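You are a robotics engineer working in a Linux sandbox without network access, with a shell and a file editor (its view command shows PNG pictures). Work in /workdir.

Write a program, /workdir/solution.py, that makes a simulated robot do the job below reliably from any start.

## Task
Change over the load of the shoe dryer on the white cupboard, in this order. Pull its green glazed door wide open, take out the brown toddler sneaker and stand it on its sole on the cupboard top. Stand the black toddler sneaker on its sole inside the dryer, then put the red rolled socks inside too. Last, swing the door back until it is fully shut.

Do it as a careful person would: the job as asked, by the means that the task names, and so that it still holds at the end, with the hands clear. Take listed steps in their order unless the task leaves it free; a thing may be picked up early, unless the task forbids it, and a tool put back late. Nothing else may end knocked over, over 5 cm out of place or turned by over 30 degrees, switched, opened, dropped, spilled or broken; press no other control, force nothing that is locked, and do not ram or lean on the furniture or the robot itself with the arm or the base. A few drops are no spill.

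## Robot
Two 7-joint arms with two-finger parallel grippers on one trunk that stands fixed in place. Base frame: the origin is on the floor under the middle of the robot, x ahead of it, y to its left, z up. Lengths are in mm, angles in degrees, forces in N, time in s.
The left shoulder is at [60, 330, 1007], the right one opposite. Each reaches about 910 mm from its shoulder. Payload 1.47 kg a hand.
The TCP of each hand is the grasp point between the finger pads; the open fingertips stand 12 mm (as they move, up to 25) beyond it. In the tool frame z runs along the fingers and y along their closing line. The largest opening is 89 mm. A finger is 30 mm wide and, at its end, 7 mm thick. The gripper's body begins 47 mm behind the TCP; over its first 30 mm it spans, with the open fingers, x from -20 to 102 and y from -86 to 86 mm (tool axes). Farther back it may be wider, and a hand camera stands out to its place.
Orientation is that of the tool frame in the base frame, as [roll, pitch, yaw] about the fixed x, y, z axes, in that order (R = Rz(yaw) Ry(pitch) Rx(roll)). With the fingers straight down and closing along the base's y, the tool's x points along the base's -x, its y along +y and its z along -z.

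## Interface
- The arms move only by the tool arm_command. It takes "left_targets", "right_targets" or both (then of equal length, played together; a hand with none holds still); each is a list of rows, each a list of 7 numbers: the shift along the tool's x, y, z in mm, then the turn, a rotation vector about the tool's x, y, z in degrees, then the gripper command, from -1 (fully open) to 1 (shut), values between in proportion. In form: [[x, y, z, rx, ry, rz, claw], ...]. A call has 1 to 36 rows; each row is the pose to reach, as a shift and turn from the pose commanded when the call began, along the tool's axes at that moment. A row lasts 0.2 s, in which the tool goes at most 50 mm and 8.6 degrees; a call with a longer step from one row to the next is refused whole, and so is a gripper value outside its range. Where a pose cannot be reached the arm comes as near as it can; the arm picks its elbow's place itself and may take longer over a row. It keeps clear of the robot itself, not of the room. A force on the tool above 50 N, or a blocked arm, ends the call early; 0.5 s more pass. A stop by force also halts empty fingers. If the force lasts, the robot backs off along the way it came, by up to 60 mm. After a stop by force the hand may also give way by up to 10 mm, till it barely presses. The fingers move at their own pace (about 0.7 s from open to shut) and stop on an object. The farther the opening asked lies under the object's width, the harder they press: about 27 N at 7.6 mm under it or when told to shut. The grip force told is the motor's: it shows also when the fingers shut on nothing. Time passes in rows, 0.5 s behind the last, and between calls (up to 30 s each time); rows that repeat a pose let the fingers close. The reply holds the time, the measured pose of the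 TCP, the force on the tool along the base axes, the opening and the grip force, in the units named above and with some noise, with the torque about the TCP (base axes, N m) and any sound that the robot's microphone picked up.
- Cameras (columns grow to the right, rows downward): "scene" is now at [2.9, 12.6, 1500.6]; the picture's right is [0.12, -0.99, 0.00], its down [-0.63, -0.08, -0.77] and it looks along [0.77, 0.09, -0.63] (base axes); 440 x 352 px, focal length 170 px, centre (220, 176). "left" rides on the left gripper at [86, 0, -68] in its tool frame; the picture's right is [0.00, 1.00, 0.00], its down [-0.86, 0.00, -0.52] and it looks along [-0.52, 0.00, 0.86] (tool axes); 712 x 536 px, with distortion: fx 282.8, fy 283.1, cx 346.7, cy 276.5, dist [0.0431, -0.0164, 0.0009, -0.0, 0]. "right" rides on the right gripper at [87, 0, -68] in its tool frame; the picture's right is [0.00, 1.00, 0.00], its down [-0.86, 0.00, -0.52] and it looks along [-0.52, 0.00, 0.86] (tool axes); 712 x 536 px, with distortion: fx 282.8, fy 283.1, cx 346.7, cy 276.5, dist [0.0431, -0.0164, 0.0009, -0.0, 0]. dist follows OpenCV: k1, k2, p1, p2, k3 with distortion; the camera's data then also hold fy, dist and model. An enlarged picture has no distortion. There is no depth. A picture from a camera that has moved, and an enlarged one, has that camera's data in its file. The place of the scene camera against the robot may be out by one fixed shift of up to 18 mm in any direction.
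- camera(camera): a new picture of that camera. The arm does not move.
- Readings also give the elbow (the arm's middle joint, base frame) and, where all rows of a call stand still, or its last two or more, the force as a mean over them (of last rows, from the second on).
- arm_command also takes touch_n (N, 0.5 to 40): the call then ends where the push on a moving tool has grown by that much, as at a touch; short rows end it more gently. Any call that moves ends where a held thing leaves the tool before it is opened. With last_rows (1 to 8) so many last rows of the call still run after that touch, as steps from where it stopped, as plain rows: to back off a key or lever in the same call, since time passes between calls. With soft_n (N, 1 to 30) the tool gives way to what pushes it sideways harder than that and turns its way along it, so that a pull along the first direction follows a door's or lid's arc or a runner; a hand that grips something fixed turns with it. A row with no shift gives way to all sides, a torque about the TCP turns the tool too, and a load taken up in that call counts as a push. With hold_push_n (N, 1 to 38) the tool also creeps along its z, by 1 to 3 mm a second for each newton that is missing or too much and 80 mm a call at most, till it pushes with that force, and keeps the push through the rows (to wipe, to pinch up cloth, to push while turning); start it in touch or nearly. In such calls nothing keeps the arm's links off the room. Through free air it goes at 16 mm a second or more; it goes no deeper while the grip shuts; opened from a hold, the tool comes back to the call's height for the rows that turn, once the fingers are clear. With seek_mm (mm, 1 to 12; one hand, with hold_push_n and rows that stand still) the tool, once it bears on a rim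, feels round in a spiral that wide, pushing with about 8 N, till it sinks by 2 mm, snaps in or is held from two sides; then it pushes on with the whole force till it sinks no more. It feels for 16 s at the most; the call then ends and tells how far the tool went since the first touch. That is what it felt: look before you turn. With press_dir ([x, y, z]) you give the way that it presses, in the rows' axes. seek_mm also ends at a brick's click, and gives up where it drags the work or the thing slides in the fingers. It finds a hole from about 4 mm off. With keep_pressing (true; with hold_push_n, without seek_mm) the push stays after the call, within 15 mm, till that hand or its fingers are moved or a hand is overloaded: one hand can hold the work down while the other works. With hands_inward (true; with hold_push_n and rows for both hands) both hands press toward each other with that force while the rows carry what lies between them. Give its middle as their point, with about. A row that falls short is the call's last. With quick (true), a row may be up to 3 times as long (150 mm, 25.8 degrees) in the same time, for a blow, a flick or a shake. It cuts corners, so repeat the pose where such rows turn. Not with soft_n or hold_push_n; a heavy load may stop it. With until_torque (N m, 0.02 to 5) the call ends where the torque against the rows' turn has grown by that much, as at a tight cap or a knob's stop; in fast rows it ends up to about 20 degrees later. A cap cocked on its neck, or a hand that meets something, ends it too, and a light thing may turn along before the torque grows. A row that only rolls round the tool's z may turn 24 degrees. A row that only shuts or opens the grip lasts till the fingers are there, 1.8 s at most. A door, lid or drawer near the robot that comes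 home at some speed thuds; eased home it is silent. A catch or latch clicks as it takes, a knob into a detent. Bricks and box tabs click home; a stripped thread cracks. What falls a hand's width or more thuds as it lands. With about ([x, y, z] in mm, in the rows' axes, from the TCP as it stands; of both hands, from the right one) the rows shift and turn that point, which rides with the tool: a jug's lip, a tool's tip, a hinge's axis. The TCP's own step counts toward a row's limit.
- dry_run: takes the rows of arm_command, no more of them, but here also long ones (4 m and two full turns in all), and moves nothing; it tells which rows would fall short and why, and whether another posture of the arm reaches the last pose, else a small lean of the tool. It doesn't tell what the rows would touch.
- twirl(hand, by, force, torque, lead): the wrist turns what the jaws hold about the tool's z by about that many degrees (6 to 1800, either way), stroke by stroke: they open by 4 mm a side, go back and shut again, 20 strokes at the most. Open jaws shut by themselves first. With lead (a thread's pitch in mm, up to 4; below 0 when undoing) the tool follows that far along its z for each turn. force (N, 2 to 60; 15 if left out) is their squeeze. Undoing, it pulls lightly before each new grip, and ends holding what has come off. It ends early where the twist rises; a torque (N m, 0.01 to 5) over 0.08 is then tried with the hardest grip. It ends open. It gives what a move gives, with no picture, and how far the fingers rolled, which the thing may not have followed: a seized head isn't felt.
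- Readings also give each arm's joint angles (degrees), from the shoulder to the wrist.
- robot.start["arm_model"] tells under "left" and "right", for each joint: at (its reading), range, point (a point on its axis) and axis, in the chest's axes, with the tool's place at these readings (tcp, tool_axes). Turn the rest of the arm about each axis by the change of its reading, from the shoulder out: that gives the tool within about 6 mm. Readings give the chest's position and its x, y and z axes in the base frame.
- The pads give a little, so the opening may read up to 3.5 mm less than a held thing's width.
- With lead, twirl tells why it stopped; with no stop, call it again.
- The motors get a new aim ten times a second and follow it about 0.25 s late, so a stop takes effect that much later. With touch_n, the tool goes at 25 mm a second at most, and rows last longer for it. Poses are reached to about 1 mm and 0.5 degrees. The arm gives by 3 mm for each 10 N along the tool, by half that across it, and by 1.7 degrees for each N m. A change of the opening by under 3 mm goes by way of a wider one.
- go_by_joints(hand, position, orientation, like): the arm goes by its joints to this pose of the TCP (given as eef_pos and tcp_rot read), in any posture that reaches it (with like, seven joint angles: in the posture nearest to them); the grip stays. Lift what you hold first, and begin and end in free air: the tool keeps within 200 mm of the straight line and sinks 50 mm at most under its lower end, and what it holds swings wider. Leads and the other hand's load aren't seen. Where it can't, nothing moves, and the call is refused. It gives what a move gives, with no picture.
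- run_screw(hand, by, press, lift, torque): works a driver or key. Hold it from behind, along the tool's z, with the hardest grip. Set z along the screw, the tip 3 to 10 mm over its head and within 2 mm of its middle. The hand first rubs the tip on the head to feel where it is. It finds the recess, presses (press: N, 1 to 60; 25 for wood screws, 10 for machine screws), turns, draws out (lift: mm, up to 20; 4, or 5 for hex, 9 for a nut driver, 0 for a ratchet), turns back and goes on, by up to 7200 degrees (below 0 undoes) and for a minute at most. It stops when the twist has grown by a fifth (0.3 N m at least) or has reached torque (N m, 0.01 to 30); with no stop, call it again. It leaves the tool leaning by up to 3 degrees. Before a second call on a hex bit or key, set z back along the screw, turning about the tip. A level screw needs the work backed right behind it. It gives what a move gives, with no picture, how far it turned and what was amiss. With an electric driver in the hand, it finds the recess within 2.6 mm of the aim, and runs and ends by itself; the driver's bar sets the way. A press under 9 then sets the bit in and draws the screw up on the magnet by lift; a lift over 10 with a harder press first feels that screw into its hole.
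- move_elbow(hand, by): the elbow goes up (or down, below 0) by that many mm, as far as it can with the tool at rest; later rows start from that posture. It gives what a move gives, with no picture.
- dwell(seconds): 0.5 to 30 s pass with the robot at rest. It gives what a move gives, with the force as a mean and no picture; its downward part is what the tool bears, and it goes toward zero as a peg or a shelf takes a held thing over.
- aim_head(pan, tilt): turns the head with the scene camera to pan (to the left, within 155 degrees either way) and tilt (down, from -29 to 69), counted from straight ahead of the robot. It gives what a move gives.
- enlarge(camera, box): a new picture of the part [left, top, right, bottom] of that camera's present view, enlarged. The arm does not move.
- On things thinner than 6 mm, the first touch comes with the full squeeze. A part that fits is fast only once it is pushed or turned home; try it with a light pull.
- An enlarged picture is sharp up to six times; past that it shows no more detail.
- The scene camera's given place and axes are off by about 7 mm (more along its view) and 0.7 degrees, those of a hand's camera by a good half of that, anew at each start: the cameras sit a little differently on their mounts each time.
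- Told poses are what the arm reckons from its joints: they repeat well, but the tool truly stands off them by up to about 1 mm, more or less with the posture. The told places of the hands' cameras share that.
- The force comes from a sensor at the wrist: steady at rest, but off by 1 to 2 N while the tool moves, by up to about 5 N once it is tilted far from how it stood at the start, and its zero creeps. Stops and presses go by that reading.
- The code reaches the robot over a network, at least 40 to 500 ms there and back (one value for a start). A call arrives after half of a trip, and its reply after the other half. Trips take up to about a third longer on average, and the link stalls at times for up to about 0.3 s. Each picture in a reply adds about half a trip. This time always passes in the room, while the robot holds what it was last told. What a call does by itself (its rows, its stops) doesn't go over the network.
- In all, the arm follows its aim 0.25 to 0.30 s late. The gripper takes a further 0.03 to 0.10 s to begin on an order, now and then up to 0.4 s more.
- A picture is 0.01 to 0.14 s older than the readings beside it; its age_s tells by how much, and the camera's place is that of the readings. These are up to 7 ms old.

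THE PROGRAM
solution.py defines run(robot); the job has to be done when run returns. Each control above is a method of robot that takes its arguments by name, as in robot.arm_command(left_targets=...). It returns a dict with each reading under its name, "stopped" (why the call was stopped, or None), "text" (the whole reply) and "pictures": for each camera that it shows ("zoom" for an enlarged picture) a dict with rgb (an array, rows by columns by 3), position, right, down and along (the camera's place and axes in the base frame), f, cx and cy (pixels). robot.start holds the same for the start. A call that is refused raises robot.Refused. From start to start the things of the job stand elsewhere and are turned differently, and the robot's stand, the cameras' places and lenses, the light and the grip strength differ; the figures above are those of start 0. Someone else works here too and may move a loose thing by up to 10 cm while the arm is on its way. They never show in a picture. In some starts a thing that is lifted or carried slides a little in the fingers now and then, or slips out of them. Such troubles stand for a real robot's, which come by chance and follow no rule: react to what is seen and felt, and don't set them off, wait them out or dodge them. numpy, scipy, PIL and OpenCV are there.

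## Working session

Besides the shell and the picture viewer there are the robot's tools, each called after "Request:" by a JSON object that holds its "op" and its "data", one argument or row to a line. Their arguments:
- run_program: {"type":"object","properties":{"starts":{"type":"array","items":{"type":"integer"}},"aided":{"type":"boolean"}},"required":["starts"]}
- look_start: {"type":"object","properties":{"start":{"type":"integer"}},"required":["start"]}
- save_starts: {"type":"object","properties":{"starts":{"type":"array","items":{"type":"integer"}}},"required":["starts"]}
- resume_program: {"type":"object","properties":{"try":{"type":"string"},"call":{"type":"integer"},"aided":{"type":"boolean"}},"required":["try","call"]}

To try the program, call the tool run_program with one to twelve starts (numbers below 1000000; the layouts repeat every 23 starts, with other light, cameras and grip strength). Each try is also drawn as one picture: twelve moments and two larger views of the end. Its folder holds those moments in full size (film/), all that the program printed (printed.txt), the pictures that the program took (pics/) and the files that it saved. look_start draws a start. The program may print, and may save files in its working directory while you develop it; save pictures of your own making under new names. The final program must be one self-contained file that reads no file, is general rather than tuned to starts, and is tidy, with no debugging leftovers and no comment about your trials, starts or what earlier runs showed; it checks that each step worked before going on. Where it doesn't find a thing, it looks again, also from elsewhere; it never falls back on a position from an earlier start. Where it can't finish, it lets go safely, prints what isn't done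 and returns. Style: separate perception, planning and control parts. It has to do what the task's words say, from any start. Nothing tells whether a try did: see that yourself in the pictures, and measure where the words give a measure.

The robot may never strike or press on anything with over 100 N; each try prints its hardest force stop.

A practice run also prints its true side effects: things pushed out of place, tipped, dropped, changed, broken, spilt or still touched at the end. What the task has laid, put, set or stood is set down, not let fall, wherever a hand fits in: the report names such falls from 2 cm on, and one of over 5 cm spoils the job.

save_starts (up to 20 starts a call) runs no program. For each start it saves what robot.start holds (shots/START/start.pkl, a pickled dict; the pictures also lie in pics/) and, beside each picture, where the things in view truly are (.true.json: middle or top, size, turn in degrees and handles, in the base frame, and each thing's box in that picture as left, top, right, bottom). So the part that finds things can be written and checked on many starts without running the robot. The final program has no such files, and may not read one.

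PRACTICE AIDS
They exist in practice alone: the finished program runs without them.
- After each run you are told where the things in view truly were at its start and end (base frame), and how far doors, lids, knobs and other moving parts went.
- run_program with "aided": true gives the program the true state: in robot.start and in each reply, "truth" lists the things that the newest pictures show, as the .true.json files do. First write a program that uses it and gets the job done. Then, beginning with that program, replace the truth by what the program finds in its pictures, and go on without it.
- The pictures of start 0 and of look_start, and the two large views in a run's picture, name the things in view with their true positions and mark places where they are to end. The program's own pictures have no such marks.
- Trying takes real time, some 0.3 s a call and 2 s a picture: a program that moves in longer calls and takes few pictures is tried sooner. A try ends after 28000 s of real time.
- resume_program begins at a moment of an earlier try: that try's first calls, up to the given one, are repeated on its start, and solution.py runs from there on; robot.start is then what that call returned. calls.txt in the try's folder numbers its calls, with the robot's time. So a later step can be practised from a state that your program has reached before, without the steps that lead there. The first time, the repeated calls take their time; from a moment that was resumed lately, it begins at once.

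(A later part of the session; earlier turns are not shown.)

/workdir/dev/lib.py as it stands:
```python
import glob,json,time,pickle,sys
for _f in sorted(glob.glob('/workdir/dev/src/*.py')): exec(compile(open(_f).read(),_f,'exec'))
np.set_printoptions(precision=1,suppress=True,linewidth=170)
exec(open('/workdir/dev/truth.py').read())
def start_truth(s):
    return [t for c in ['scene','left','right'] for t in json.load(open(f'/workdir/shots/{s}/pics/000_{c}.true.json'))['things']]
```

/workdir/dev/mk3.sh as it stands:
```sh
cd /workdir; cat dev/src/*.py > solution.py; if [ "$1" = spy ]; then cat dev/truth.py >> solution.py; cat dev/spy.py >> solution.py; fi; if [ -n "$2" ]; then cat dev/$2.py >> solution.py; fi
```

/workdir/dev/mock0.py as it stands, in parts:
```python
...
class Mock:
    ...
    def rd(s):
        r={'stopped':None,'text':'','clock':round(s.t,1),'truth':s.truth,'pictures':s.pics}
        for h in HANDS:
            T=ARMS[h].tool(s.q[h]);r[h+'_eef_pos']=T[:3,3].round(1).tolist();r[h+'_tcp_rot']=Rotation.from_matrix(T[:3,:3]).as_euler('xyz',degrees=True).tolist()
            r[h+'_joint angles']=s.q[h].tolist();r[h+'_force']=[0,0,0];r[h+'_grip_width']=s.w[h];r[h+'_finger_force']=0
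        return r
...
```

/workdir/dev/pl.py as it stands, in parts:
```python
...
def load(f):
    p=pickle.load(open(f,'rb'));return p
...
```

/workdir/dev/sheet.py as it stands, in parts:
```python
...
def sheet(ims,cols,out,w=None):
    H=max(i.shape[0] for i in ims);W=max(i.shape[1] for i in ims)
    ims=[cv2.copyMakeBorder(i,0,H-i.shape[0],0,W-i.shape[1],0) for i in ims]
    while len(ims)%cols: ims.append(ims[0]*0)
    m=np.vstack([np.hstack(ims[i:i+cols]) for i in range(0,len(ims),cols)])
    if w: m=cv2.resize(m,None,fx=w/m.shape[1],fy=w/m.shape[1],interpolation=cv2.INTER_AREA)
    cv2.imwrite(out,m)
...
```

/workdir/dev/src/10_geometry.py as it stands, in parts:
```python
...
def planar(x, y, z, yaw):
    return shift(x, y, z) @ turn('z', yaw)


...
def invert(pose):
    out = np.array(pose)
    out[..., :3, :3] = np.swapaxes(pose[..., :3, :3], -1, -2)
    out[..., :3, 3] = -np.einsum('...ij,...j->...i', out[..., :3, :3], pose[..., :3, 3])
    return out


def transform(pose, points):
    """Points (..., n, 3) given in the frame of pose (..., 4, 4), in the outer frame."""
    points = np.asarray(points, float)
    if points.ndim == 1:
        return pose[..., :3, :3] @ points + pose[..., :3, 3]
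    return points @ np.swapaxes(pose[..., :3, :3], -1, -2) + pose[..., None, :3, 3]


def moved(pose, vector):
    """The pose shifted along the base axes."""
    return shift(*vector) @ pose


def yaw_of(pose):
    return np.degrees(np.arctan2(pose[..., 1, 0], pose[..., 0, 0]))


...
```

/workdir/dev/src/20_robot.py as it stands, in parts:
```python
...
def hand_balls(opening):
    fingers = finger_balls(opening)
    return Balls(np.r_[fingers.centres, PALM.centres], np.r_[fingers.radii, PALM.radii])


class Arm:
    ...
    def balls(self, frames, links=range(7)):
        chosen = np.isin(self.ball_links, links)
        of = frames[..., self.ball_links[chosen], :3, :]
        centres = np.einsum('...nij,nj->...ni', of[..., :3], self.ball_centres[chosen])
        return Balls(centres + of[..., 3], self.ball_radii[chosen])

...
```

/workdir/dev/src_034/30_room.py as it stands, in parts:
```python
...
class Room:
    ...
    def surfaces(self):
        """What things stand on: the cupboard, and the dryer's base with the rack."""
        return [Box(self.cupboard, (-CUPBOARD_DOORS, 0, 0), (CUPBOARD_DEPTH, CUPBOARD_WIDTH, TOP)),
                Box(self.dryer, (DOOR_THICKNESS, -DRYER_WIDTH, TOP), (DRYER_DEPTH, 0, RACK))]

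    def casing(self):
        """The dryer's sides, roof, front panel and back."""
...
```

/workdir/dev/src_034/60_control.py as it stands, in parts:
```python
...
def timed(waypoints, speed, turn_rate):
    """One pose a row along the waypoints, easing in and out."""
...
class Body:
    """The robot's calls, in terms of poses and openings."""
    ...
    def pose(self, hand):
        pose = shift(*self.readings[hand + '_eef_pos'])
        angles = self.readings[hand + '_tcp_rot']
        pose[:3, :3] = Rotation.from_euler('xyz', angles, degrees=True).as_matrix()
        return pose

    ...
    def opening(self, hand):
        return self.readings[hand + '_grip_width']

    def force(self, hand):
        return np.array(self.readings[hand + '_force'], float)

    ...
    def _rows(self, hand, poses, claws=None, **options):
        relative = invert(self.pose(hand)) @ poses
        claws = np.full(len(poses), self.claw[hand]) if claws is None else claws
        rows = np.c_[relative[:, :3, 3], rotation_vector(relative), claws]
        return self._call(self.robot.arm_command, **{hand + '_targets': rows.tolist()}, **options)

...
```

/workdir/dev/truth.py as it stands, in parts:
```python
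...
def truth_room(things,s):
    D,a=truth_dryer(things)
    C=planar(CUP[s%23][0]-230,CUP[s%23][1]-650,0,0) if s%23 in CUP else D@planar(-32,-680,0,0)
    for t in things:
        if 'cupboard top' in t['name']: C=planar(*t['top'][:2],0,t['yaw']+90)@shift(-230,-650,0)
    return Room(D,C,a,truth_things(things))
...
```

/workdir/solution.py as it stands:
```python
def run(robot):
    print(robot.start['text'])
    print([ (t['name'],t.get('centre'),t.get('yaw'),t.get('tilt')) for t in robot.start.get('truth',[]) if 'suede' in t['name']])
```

```bash
cd /workdir && for f in runs/015_start14 runs/015_start19 runs/026_start33; do echo == $f; grep -n "left the tool" -B6 -A6 $f/log.txt | cut -c1-190 | head -16; done
```

```text
== runs/015_start14
100-131.6 r 1 [707.0, -250.6, 846.7] F [0.3, 0.1, 0.0] w 43.2 27.9
101-      T r mesh sneaker [703.0, -233.0, 835.0] 101.0 tilt 0 [800.0, 870.0] in hand [ 4.5 -1.1 21. ]
102-   SHOT 19 right pick_up<carry_out<carry_out
103-132.9 r 3 [706.9, -250.0, 866.0] F [0.2, 0.3, -0.6] w 43.2 27.3
104-      T r mesh sneaker [702.0, -232.0, 855.0] 101.0 tilt 0 [819.0, 890.0] in hand [ 5.2 -1.9 20.9]
105-   SHOT 20 right pick_up<carry_out<carry_out
106:136.0 r 36 [521.0, -235.7, 936.3] F [0.4, 1.3, 0.3] w 0.0 23.3 stopped in row 13 (right hand): the held thing left the tool; the commanded pose is now the measured one
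107:  STOP 136.0 stopped in row 13 (right hand): the held thing left the tool; the commanded pose is now th
108-   SHOT 21 right carry<carry_out<carry_out
109-137.5 r 1 [521.5, -237.4, 935.5] F [0.2, 0.4, 0.2] w 88.8 0.0
110-139.5 r 7 [515.5, -293.7, 992.7] F [0.2, 0.3, 0.1] w 88.8 0.0
111-   SHOT 22 right carry_out<carry_out<bring
112-  seen black sneaker shot 22 err [  0.9  -6.1 -22.5] tilt 96 changed [194.1  19.3] judge 1.00 0.74
113-  seen red socks shot 22 err [-0.7 -6.4  1.5] tilt 0 changed [1.4 0. ] judge 0.98 0.97
== runs/015_start19
96-133.6 r 1 [838.2, -364.6, 848.1] F [-0.6, -0.2, 3.0] w 42.2 21.0
97-      T r mesh sneaker [831.0, -381.0, 835.0] -117.0 tilt 0 [800.0, 870.0] in hand [-20.6   2.6  -7.7]
98-   SHOT 19 right pick_up<carry_out<carry_out
99-135.5 r 3 [838.4, -364.1, 864.1] F [0.3, 0.2, -1.2] w 42.2 21.1
100-      T r mesh sneaker [831.0, -381.0, 851.0] -117.0 tilt 0 [816.0, 886.0] in hand [-20.9   2.8  -8.2]
101-   SHOT 20 right pick_up<carry_out<carry_out
102:138.2 r 19 [737.5, -355.7, 936.2] F [0.3, -0.5, 0.0] w 0.0 18.1 stopped in row 8 (right hand): the held thing left the tool; the commanded pose is now the measured one
103:  STOP 138.2 stopped in row 8 (right hand): the held thing left the tool; the commanded pose is now the
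104-   SHOT 21 right carry<carry_out<carry_out
105-140.2 r 1 [737.4, -353.3, 935.7] F [0.0, 0.0, -0.3] w 88.9 0.0
106-142.4 r 7 [702.8, -409.9, 980.3] F [0.4, 0.2, -0.2] w 88.9 0.1
107-   SHOT 22 right carry_out<carry_out<bring
108-  seen red socks shot 22 err [-2.  -5.4 -0.5] tilt 0 changed [2.2 0. ] judge 0.98 0.98
109-145.2 r J [564.5, -403.3, 1234.8] F [0.4, 0.0, -0.2] w 88.9 0.0
--
134-175.7 r 1 [835.7, -375.3, 840.9] F [1.0, 1.2, 2.3] w 46.4 21.8
== runs/026_start33
122-  seen black sneaker shot 13 err [ 1.1 -1.1 -1. ] tilt 0 changed [1.  1.5] roll 0 judge 0.97 0.96
123-156.2 r 3 [740.6, -137.1, 842.1] F [-0.2, -0.2, 0.3] w 88.8 0.1
124-157.9 r 1 [740.7, -137.0, 841.8] F [-0.8, -0.1, 0.2] w 63.1 24.3
125-      T r mesh sneaker [780.0, -134.0, 835.0] -3.0 tilt 0 [800.0, 870.0] in hand [ 33.6 -16.1  14.5]
126-159.1 r 3 [741.3, -137.0, 862.0] F [-0.6, 0.0, -0.7] w 63.1 24.3
127-      T r mesh sneaker [780.0, -133.0, 856.0] -2.0 tilt 1 [820.0, 891.0] in hand [ 32.8 -16.6  14.1]
128:164.6 r 23 [631.3, -219.4, 851.2] F [1.1, 0.1, 2.2] w 39.6 26.4 stopped in row 23 (right hand): the held thing left the tool; the commanded pose is now the measured one
129-      T r mesh sneaker [610.0, -183.0, 835.0] 119.0 tilt 0 [800.0, 870.0] in hand [42.2 -0.7 16.1]
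130:  STOP 164.6 stopped in row 23 (right hand): the held thing left the tool; the commanded pose is now th
131-169.8 r 23 [741.4, -137.8, 861.4] F [-0.4, 0.0, -0.5] w 38.9 25.7
132-      T r mesh sneaker [783.0, -149.0, 848.0] -26.0 tilt 24 [800.0, 896.0] in hand [42.2 -2.9 15.8]
133-171.1 r 11 [742.0, -136.7, 855.8] F [-0.3, 0.0, 0.1] w 38.9 25.9 stopped in row 4 (right hand): the force on the tool changed by as much as was asked; the commanded pose now l
134-      T r mesh sneaker [783.0, -149.0, 843.0] -26.0 tilt 24 [794.0, 891.0] in hand [42.1 -1.9 14.8]
135-172.3 r 1 [741.9, -136.8, 856.2] F [-0.4, 0.1, 0.4] w 88.8 0.1
136-173.9 r 5 [731.9, -159.5, 925.2] F [0.1, 0.0, 0.2] w 88.8 0.1
```

```bash
cd /workdir && cat dev/mock0.py | head -60; cat runs/034_start46/pics/094_right.json; echo; cat dev/xr.py | head -50; cat dev/truth.py
```

```text
import sys,os
exec(open('/workdir/dev/lib.py').read())
class Mock:
    class Refused(Exception): pass
    def __init__(s,n):
        d=pickle.load(open(f'/workdir/shots/{n}/start.pkl','rb'));s.pics=d['pictures'];s.truth=start_truth(n)
        s.q={h:np.array(d[h+'_joint angles']) for h in HANDS};s.w={h:88.8 for h in HANDS};s.t=0;s.start=s.rd()
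    def rd(s):
        r={'stopped':None,'text':'','clock':round(s.t,1),'truth':s.truth,'pictures':s.pics}
        for h in HANDS:
            T=ARMS[h].tool(s.q[h]);r[h+'_eef_pos']=T[:3,3].round(1).tolist();r[h+'_tcp_rot']=Rotation.from_matrix(T[:3,:3]).as_euler('xyz',degrees=True).tolist()
            r[h+'_joint angles']=s.q[h].tolist();r[h+'_force']=[0,0,0];r[h+'_grip_width']=s.w[h];r[h+'_finger_force']=0
        return r
    def arm_command(s,**k):
        for h in HANDS:
            rows=k.get(h+'_targets')
            if rows is None: continue
            assert 1<=len(rows)<=36
            T=ARMS[h].tool(s.q[h]);P=np.array([T]+[T@small_motion(np.array(r[:6])) for r in rows]);a,b=separation(P[:-1],P[1:]);assert a.max()<50 and b.max()<8.6,(a,b)
            p,ok=ARMS[h].follow(s.q[h][None],subdivide(list(P)));s.q[h]=p[0,-1];s.w[h]=(1-rows[-1][6])/2*OPEN;s.t+=.2*len(rows)+.6
            if not ok[0]: print('MOCK: off the path',p[0,-1])
        return s.rd()
    def go_by_joints(s,hand,position,orientation,like): s.q[hand]=np.array(like);s.t+=2;return s.rd()
    def camera(s,camera): return s.rd()
    def enlarge(s,camera,box): return s.rd()
    def dwell(s,seconds): return s.rd()
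if __name__=='__main__':
    os.chdir('/tmp');g={};exec(compile(open('/workdir/solution.py').read(),'solution.py','exec'),g);g['run'](Mock(int(sys.argv[1])))
{"position": [598.3, 39.0, 1016.8], "right": [0.2497, -0.9683, 0.0021], "down": [-0.8711, -0.2256, -0.4363], "along": [0.4228, 0.1072, -0.8998], "f": 282.8, "cx": 346.7, "cy": 276.5, "fy": 283.1, "dist": [0.0431, -0.0164, 0.0009, -0.0, 0], "model": "radial", "age_s": 0.11}
def run(robot):
    np.set_printoptions(precision=1,suppress=True,linewidth=170)
    b=Body(robot);h='right';b.claw[h]=1.0
    def say(s):
        t=[t for t in b.readings['truth'] if 'mesh' in t['name']];print(s,b.readings['clock'],b.pose(h)[:3,3],b.force(h),b.opening(h),(b.readings['stopped'] or '')[:30],t and (t[0]['centre'],t[0]['yaw'],t[0]['tilt'],t[0]['foot_top_z'][0]))
    say('start')
    g=moved(b.pose(h),(0,0,-20))@turn('y',-22)
    b.move(h,[moved(b.pose(h),(0,0,40)),moved(g,(0,0,60))]);say('pitched')
    b.move(h,[moved(g,(0,0,-20))],speed=20,touch_n=3);say('touch')
    b.move(h,[g],speed=20,touch_n=10);say('press')
    b.grip(h,OPEN);say('open')
NAMES={'right toddler suede sneaker':'brown sneaker','right toddler mesh sneaker':'black sneaker','rolled socks':'red socks'}
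def truth_things(things):
    return {NAMES[t['name']]:planar(t['centre'][0],t['centre'][1],t['foot_top_z'][0],t['yaw']) for t in things if t['name'] in NAMES}
def truth_dryer(things):
    d=[t for t in things if t['name']=='shoe dryer door'][0];p=np.array(d['pivot'][:2]);h=np.array(d['handles'][0][:2])-p
    return planar(*p,0,np.degrees(np.arctan2(h[1],h[0])-np.arctan2(-370,-40))+d['now']),d['now']
CUP={0:(855,300),1:(805,200),2:(755,250),3:(855,250),4:(805,200),5:(755,350),6:(855,250),7:(855,350),8:(805,250),9:(805,250),10:(805,300),11:(755,350),12:(755,300),13:(855,450),14:(755,250),15:(755,150),17:(855,350),18:(805,400),19:(805,100),20:(755,250),21:(905,300),22:(755,250)}
def truth_room(things,s):
    D,a=truth_dryer(things)
    C=planar(CUP[s%23][0]-230,CUP[s%23][1]-650,0,0) if s%23 in CUP else D@planar(-32,-680,0,0)
    for t in things:
        if 'cupboard top' in t['name']: C=planar(*t['top'][:2],0,t['yaw']+90)@shift(-230,-650,0)
    return Room(D,C,a,truth_things(things))
KEYS={0: [366, 137, 1162, 357, -162, 1141], 1: [418, 200, 1108, 350, -177, 1175], 2: [363, 148, 1180, 346, -182, 1165], 3: [365, 139, 1092, 341, -193, 1140], 4: [369, 130, 1153, 355, -166, 1132], 5: [332, 208, 1186, 371, -123, 1096], 6: [359, 155, 1130, 365, -143, 1162], 7: [339, 197, 1191, 366, -137, 1092], 8: [378, 573, 1105, 356, -165, 1145], 9: [351, 173, 1195, 374, -117, 1173], 10: [349, 607, 1155, 349, -177, 1106], 11: [332, 208, 1193, 368, -134, 1174], 12: [362, 148, 1118, 370, -129, 1105], 13: [464, 456, 1113, 318, -43, 1158], 14: [374, 113, 1182, 359, -156, 1103], 15: [531, 79, 1124, 332, -208, 1158], 16: [380, 96, 1156, 337, -199, 1130], 17: [319, 636, 1158, 384, -72, 1155], 18: [373, 273, 1107, 486, -77, 1111], 19: [368, 133, 1196, 347, -181, 1178], 20: [374, 116, 1117, 363, -145, 1120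], 21: [359, 157, 1151, 416, -201, 1091], 22: [369, 131, 1099, 335, -202, 1161]}
def layout_of(start):
    return min(KEYS,key=lambda s:np.abs(np.array(KEYS[s])-(list(start['left_eef_pos'])+list(start['right_eef_pos']))).sum())
```

```bash
cd /workdir && sh dev/mk3.sh && cat > dev/rp.py <<'EOF'
import sys,os,json,glob
from PIL import Image
exec(open('/workdir/dev/mock0.py').read().split("if __name__")[0])
D=sys.argv[1]
files=sorted(f for f in glob.glob(f'/workdir/runs/{D}/pics/*.png') if not os.path.basename(f).startswith('000'))
print([os.path.basename(f) for f in files])
class Replay(Mock):
    def __init__(s,n):
        super().__init__(n);s.files=list(files);s.thing=12
    def pic(s,kind):
        while not s.files[0].endswith(kind+'.png'): print('skip',s.files.pop(0))
        f=s.files.pop(0);d=json.load(open(f[:-3]+'json'));d['rgb']=np.array(Image.open(f).convert('RGB'));print('pic',os.path.basename(f),d['position'])
        r=s.rd();r['pictures']={kind:d};return r
    def camera(s,camera): return s.pic(camera)
    def enlarge(s,camera,box): return s.pic('zoom')
    def arm_command(s,**k):
        super().arm_command(**k)
        for h in HANDS: s.w[h]=max(s.w[h],s.thing)
        return s.rd()
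np.set_printoptions(precision=1,suppress=True,linewidth=170)
R=Replay(int(D.split('start')[1])%23)
def pick_up(self,T):
    pickle.dump((T,self.room),open('/workdir/dev/rp.pkl','wb'))
    for p in T.motion.legs['carry'].waypoints: print(p[:3,3],yaw_of(p@invert(T.motion.hold)))
    print('hold',T.motion.hold[:3,3],'start',T.start[:3,3],yaw_of(T.start),'dryer',self.room.dryer[:3,3],yaw_of(self.room.dryer))
    print(repr(np.round(T.motion.legs['carry'].waypoints,4).tolist()))
    sys.exit()
Job.pick_up=pick_up
run(R)
EOF
cat dev/lib.py | head; export OMP_NUM_THREADS=1 OPENBLAS_NUM_THREADS=1; python dev/rp.py 034_start46
```

```text
import glob,json,time,pickle,sys
for _f in sorted(glob.glob('/workdir/dev/src/*.py')): exec(compile(open(_f).read(),_f,'exec'))
np.set_printoptions(precision=1,suppress=True,linewidth=170)
exec(open('/workdir/dev/truth.py').read())
def start_truth(s):
    return [t for c in ['scene','left','right'] for t in json.load(open(f'/workdir/shots/{s}/pics/000_{c}.true.json'))['things']]
['015_scene.png', '016_scene.png', '017_zoom.png', '026_right.png', '034_right.png', '040_right.png', '051_right.png', '072_left.png', '090_right.png', '094_right.png', '096_right.png', '105_right.png', '111_right.png', '118_right.png', '132_left.png', '144_right.png', '149_right.png', '154_right.png']
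pic 015_scene.png [-12.5, 15.2, 1478.3]
pic 016_scene.png [-12.5, 15.2, 1478.3]
pic 017_zoom.png [-12.5, 15.2, 1478.3]
pic 026_right.png [374.5, -6.5, 1095.7]
pic 034_right.png [578.9, -279.5, 1126.8]
pic 040_right.png [405.2, -88.8, 995.8]
pic 051_right.png [218.6, 87.6, 997.9]
pic 072_left.png [424.0, 313.7, 1225.7]
pic 090_right.png [535.2, 15.8, 1044.3]
pic 094_right.png [598.3, 39.0, 1016.8]
pic 096_right.png [647.3, 41.9, 1017.5]
[698.7  47.4 862. ] -165.5
[698.7  47.4 882. ] -165.5
[589.   41.8 882. ] -165.5
[519.1 -48.7 882. ] -165.5
[ 525.1 -163.5  916. ] -165.5
[ 917.4 -275.9  916. ] -150.0434414017136
[ 917.4 -275.9  826. ] -150.0434414017136
hold [15.  0. 26.] start [713.6  48.6 836. ] -175.50000000000003 dryer [585.7 293.2   0. ] 2.979056542555255
[[[0.5273, 0.2504, 0.812, 698.6653], [0.1364, -0.9681, 0.21, 47.4394], [0.8387, 0.0, -0.5446, 862.0], [0.0, 0.0, 0.0, 1.0]], [[0.5273, 0.2504, 0.812, 698.6653], [0.1364, -0.9681, 0.21, 47.4394], [0.8387, 0.0, -0.5446, 882.0], [0.0, 0.0, 0.0, 1.0]], [[0.5273, 0.2504, 0.812, 589.01], [0.1364, -0.9681, 0.21, 41.786], [0.8387, 0.0, -0.5446, 882.0], [0.0, 0.0, 0.0, 1.0]], [[0.5273, 0.2504, 0.812, 519.0838], [0.1364, -0.9681, 0.21, -48.6822], [0.8387, 0.0, -0.5446, 882.0], [0.0, 0.0, 0.0, 1.0]], [[0.5273, 0.2504, 0.812, 525.0604], [0.1364, -0.9681, 0.21, -163.5268], [0.8387, 0.0, -0.5446, 916.0], [0.0, 0.0, 0.0, 1.0]], [[0.4719, 0.4993, 0.7266, 917.4474], [0.272, -0.8664, 0.4188, -275.9095], [0.8387, 0.0, -0.5446, 916.0], [0.0, 0.0, 0.0, 1.0]], [[0.4719, 0.4993, 0.7266, 917.4474], [0.272, -0.8664, 0.4188, -275.9095], [0.8387, 0.0, -0.5446, 826.0], [0.0, 0.0, 0.0, 1.0]]]
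```

```bash
cd /workdir && cat > dev/q.py <<'EOF'
exec(open('/workdir/dev/lib.py').read())
T,room=pickle.load(open('/workdir/dev/rp.pkl','rb'))
true=truth_room(start_truth(0),0);print('true dryer',true.dryer[:3,3],yaw_of(true.dryer),'est',room.dryer[:3,3],yaw_of(room.dryer))
W=T.motion.legs['carry'].waypoints
hand=W[1];thing=planar(718,48,854,-174)
hold=invert(thing)@hand
P=timed([*W[1:-1],moved(W[-1],(0,0,20))],150,38)
for i,p in enumerate(P[:18]):
    q=p@invert(hold)
    print(i+1,p[:3,3],'thing gap casing %.0f surf %.0f'%(SHAPES[BROWN].balls.at(q).gap(true.casing()),SHAPES[BROWN].balls.at(q).gap(true.surfaces())),'hand gap %.0f %.0f'%(hand_balls(54).at(p).gap(true.casing()),hand_balls(54).at(p).gap(true.surfaces())))
EOF
export OMP_NUM_THREADS=1 OPENBLAS_NUM_THREADS=1; python dev/q.py
```

```text
true dryer [585. 293.   0.] 3.092719695605221 est [585.7 293.2   0. ] 2.979056542555255
1 [684.   46.7 882. ] thing gap casing 90 surf 18 hand gap 48 23
2 [654.7  45.2 882. ] thing gap casing 90 surf 18 hand gap 48 23
3 [625.3  43.7 882. ] thing gap casing 90 surf 18 hand gap 52 23
4 [596.   42.1 882. ] thing gap casing 90 surf 18 hand gap 62 24
5 [575.3  24.1 882. ] thing gap casing 90 surf 18 hand gap 73 35
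6 [557.4   0.9 882. ] thing gap casing 74 surf 18 hand gap 72 50
7 [539.4 -22.4 882. ] thing gap casing 53 surf 18 hand gap 67 66
8 [521.5 -45.6 882. ] thing gap casing 39 surf 22 hand gap 73 83
9 [520.4 -73.1 889.2] thing gap casing 22 surf 30 hand gap 72 89
10 [ 521.8 -101.2  897.5] thing gap casing 16 surf 37 hand gap 74 90
11 [ 523.3 -129.3  905.9] thing gap casing 18 surf 45 hand gap 84 90
12 [ 524.7 -157.4  914.2] thing gap casing 37 surf 63 hand gap 85 90
13 [ 547.2 -169.9  916. ] thing gap casing 37 surf 64 hand gap 68 90
14 [ 575.4 -177.9  916. ] thing gap casing 44 surf 68 hand gap 49 85
15 [ 603.6 -186.   916. ] thing gap casing 52 surf 73 hand gap 43 78
16 [ 631.9 -194.1  916. ] thing gap casing 60 surf 80 hand gap 49 80
17 [ 660.1 -202.2  916. ] thing gap casing 69 surf 86 hand gap 48 87
18 [ 688.3 -210.3  916. ] thing gap casing 77 surf 88 hand gap 49 90
```

```bash
cd /workdir && python - <<'EOF'
exec(open('/workdir/dev/lib.py').read())
T,room=pickle.load(open('/workdir/dev/rp.pkl','rb'))
W=np.round(T.motion.legs['carry'].waypoints,6).tolist()
open('dev/xr.py','w').write(f'''
def run(robot):
    np.set_printoptions(precision=1,suppress=True,linewidth=170)
    b=Body(robot);h='right';b.claw[h]=1.0
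    W=np.array({W})
    for w in W: w[:3,:3]=Rotation.from_matrix(w[:3,:3]).as_matrix()
    def say(s):
        t=[t for t in b.readings['truth'] if 'suede' in t['name']]
        print(s,b.readings['clock'],b.pose(h)[:3,3],b.force(h),b.opening(h),b.readings[h+'_finger_force'],(b.readings['stopped'] or '')[:60],t and (transform(invert(b.pose(h)),t[0]['centre']),t[0]['yaw'],t[0]['tilt']))
    say('start')
    P=timed([b.pose(h),*W[2:-1],moved(W[-1],(0,0,20))],150,38)
    for a,c in (0,7),(7,9),(9,10),(10,12),(12,16):
        b._rows(h,P[a:c]);say(c)
''')
EOF
sh dev/mk3.sh "" xr
```

```text
(no output)
```

Request:
{"op": "resume_program", "data": {
  "try": "034_start46",
  "call": 79,
  "aided": true
}}

```text
start 46: the program crashed; ended at 148 s after 3 calls; force stops 0; side effects: toddler tan right tipped; toddler tan right on the floor; toddler tan right was dropped, not set down; right toddler suede sneaker was let fall 85 cm into its place; picture: runs/038_start46/film.png
truly, at the start (base frame, mm): shoe dryer door middle [603.0, 84.0, 953.0], turned to 0.0 degrees (shut 0.0, open 110.0); right toddler suede sneaker middle [716.0, 49.0, 869.0], turned -177.0 degrees; shoe-care cupboard top top [855.0, 300.0, 800.0], turned -90.0 degrees; right toddler mesh sneaker middle [778.0, -235.0, 835.0], turned -87.0 degrees; shoe dryer top [773.0, 103.0, 836.0], turned 93.0 degrees; rolled socks middle [662.0, -291.0, 830.0], turned 74.0 degrees; start button of the shoe dryer middle [599.0, -57.0, 1128.0], slid to -0.0 (shut 0.0, open 4.0)
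truly, at the end (base frame, mm): shoe dryer door middle [378.0, 329.0, 953.0], turned to 104.9 degrees (shut 0.0, open 110.0); right toddler suede sneaker middle [525.0, 2.0, 23.0], turned -4.0 degrees; shoe-care cupboard top top [855.0, 300.0, 800.0], turned -90.0 degrees; right toddler mesh sneaker middle [778.0, -235.0, 835.0], turned -87.0 degrees; shoe dryer top [773.0, 103.0, 836.0], turned 93.0 degrees; rolled socks middle [662.0, -291.0, 830.0], turned 74.0 degrees; start button of the shoe dryer middle [599.0, -57.0, 1128.0], slid to -0.0 (shut 0.0, open 4.0); shoe dryer middle [789.0, 104.0, 977.0], turned 93.0 degrees; right shoe-care cupboard door middle [614.0, -24.0, 441.0], turned to 0.0 degrees (shut 0.0, open 108.0)
truly, parts that move: shoe dryer door turns from 0 (shut) to 110 (open) degrees: 0 at the start, 0 to 104.9 on the way, 104.9 at the end; start button of the shoe dryer slides from 0 (shut) to 4 (open) mm: -0 at the start, -0 to -0 on the way, -0 at the end; right shoe-care cupboard door turns from 0 (shut) to 108 (open) degrees: 0 at the start, 0 to 0 on the way, 0 at the end
start 144.2 [699.1  46.9 881.4] [-0.4  1.9 -2.9] 55.9 20.4  (array([16.1,  4.9, 12.5]), -176.0, 1)
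7 146.6 [539.  -21.5 881.6] [-0.2  1.5 -2. ] 45.6 0.0  (array([-481.6,    7.5,  272.7]), 10.0, 148)
9 147.6 [539.8 -21.9 880.8] [-0.4  1.5 -2.2] 0.0 17.2 stopped in row 1 (right hand): the held thing left the tool; (array([-725.7,  -26. ,  457.6]), -4.0, 97)
Traceback (most recent call last):
  File "solution.py", line 1888, in _ask
    return control(**arguments)
Refused: row 1 steps farther than a row can; nothing moved

The above exception was the direct cause of the following exception:

Traceback (most recent call last):
  File "solution.py", line 2373, in run
    b._rows(h,P[a:c]);say(c)
    ~~~~~~~^^^^^^^^^^
  File "solution.py", line 1900, in _rows
    return self._call(self.robot.arm_command, **{hand + '_targets': rows.tolist()}, **options)
           ~~~~~~~~~~^^^^^^^^^^^^^^^^^^^^^^^^^^^^^^^^^^^^^^^^^^^^^^^^^^^^^^^^^^^^^^^^^^^^^^^^^
  File "solution.py", line 1893, in _call
    self.readings = self._ask(control, **arguments)
                    ~~~~~~~~~^^^^^^^^^^^^^^^^^^^^^^
  File "solution.py", line 1890, in _ask
    raise Failure(f'a call was refused ({refusal})') from refusal
<run_path>.Failure: a call was refused (row 1 steps farther than a row can; nothing moved)
```

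```bash
cd /workdir && sh dev/mk3.sh && cmp solution.py dev/sol_034.py && echo same; cat runs/034_start35/printed.txt; ls runs/034_start35/pics | grep png | tr '\n' ' '
```

```text
same
000_left.png 000_right.png 000_scene.png 014_scene.png 015_scene.png 016_zoom.png 026_right.png 036_right.png 041_right.png 052_right.png 071_left.png 079_left.png 095_right.png 098_right.png 107_right.png 116_left.png 122_right.png 126_right.png 136_left.png 154_right.png 163_right.png 165_right.png 175_right.png 178_right.png 189_right.png 199_right.png 210_left.png 220_right.png 230_right.png 232_right.png 241_right.png 246_right.png 248_right.png 260_right.png 281_right.png 283_right.png 294_right.png 307_left.png 320_left.png 330_right.png 340_right.png 
```

View /workdir/runs/034_start35/film.png

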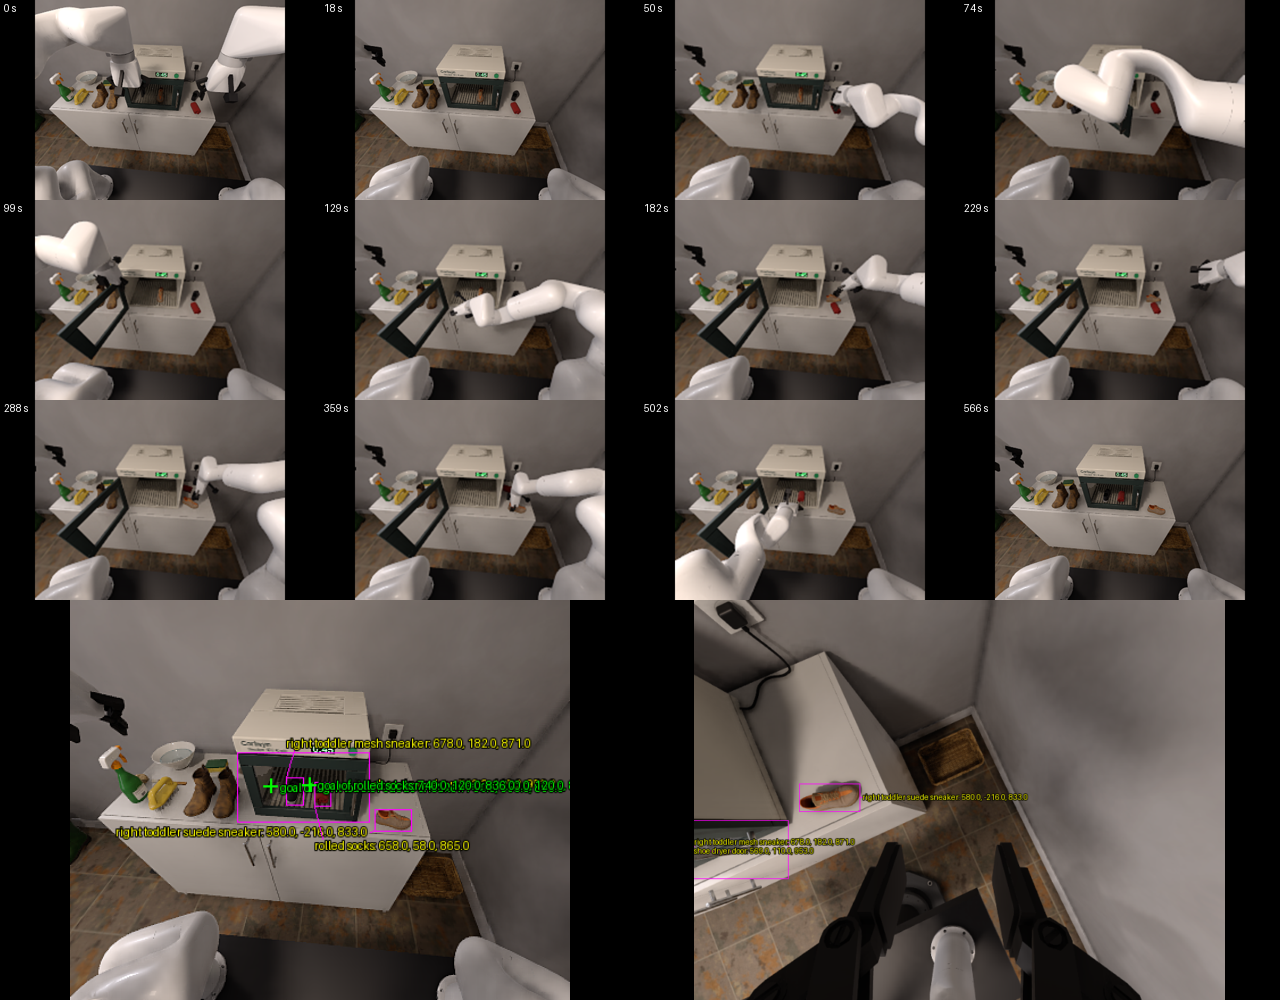

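```bash
cd /workdir && python - <<'EOF'
from PIL import Image,ImageDraw
ns='098_right 107_right 122_right 126_right 154_right 165_right 175_right 189_right 199_right 220_right 232_right 241_right'.split()
W,H=475,357
s=Image.new('RGB',(3*W,4*H))
for i,n in enumerate(ns):
    m=Image.open(f'runs/034_start35/pics/{n}.png').convert('RGB').resize((W,H));ImageDraw.Draw(m).text((5,5),n,fill='yellow');s.paste(m,((i%3)*W,(i//3)*H))
s.save('dev/sheet.png')
EOF
```

```text
(no output)
```

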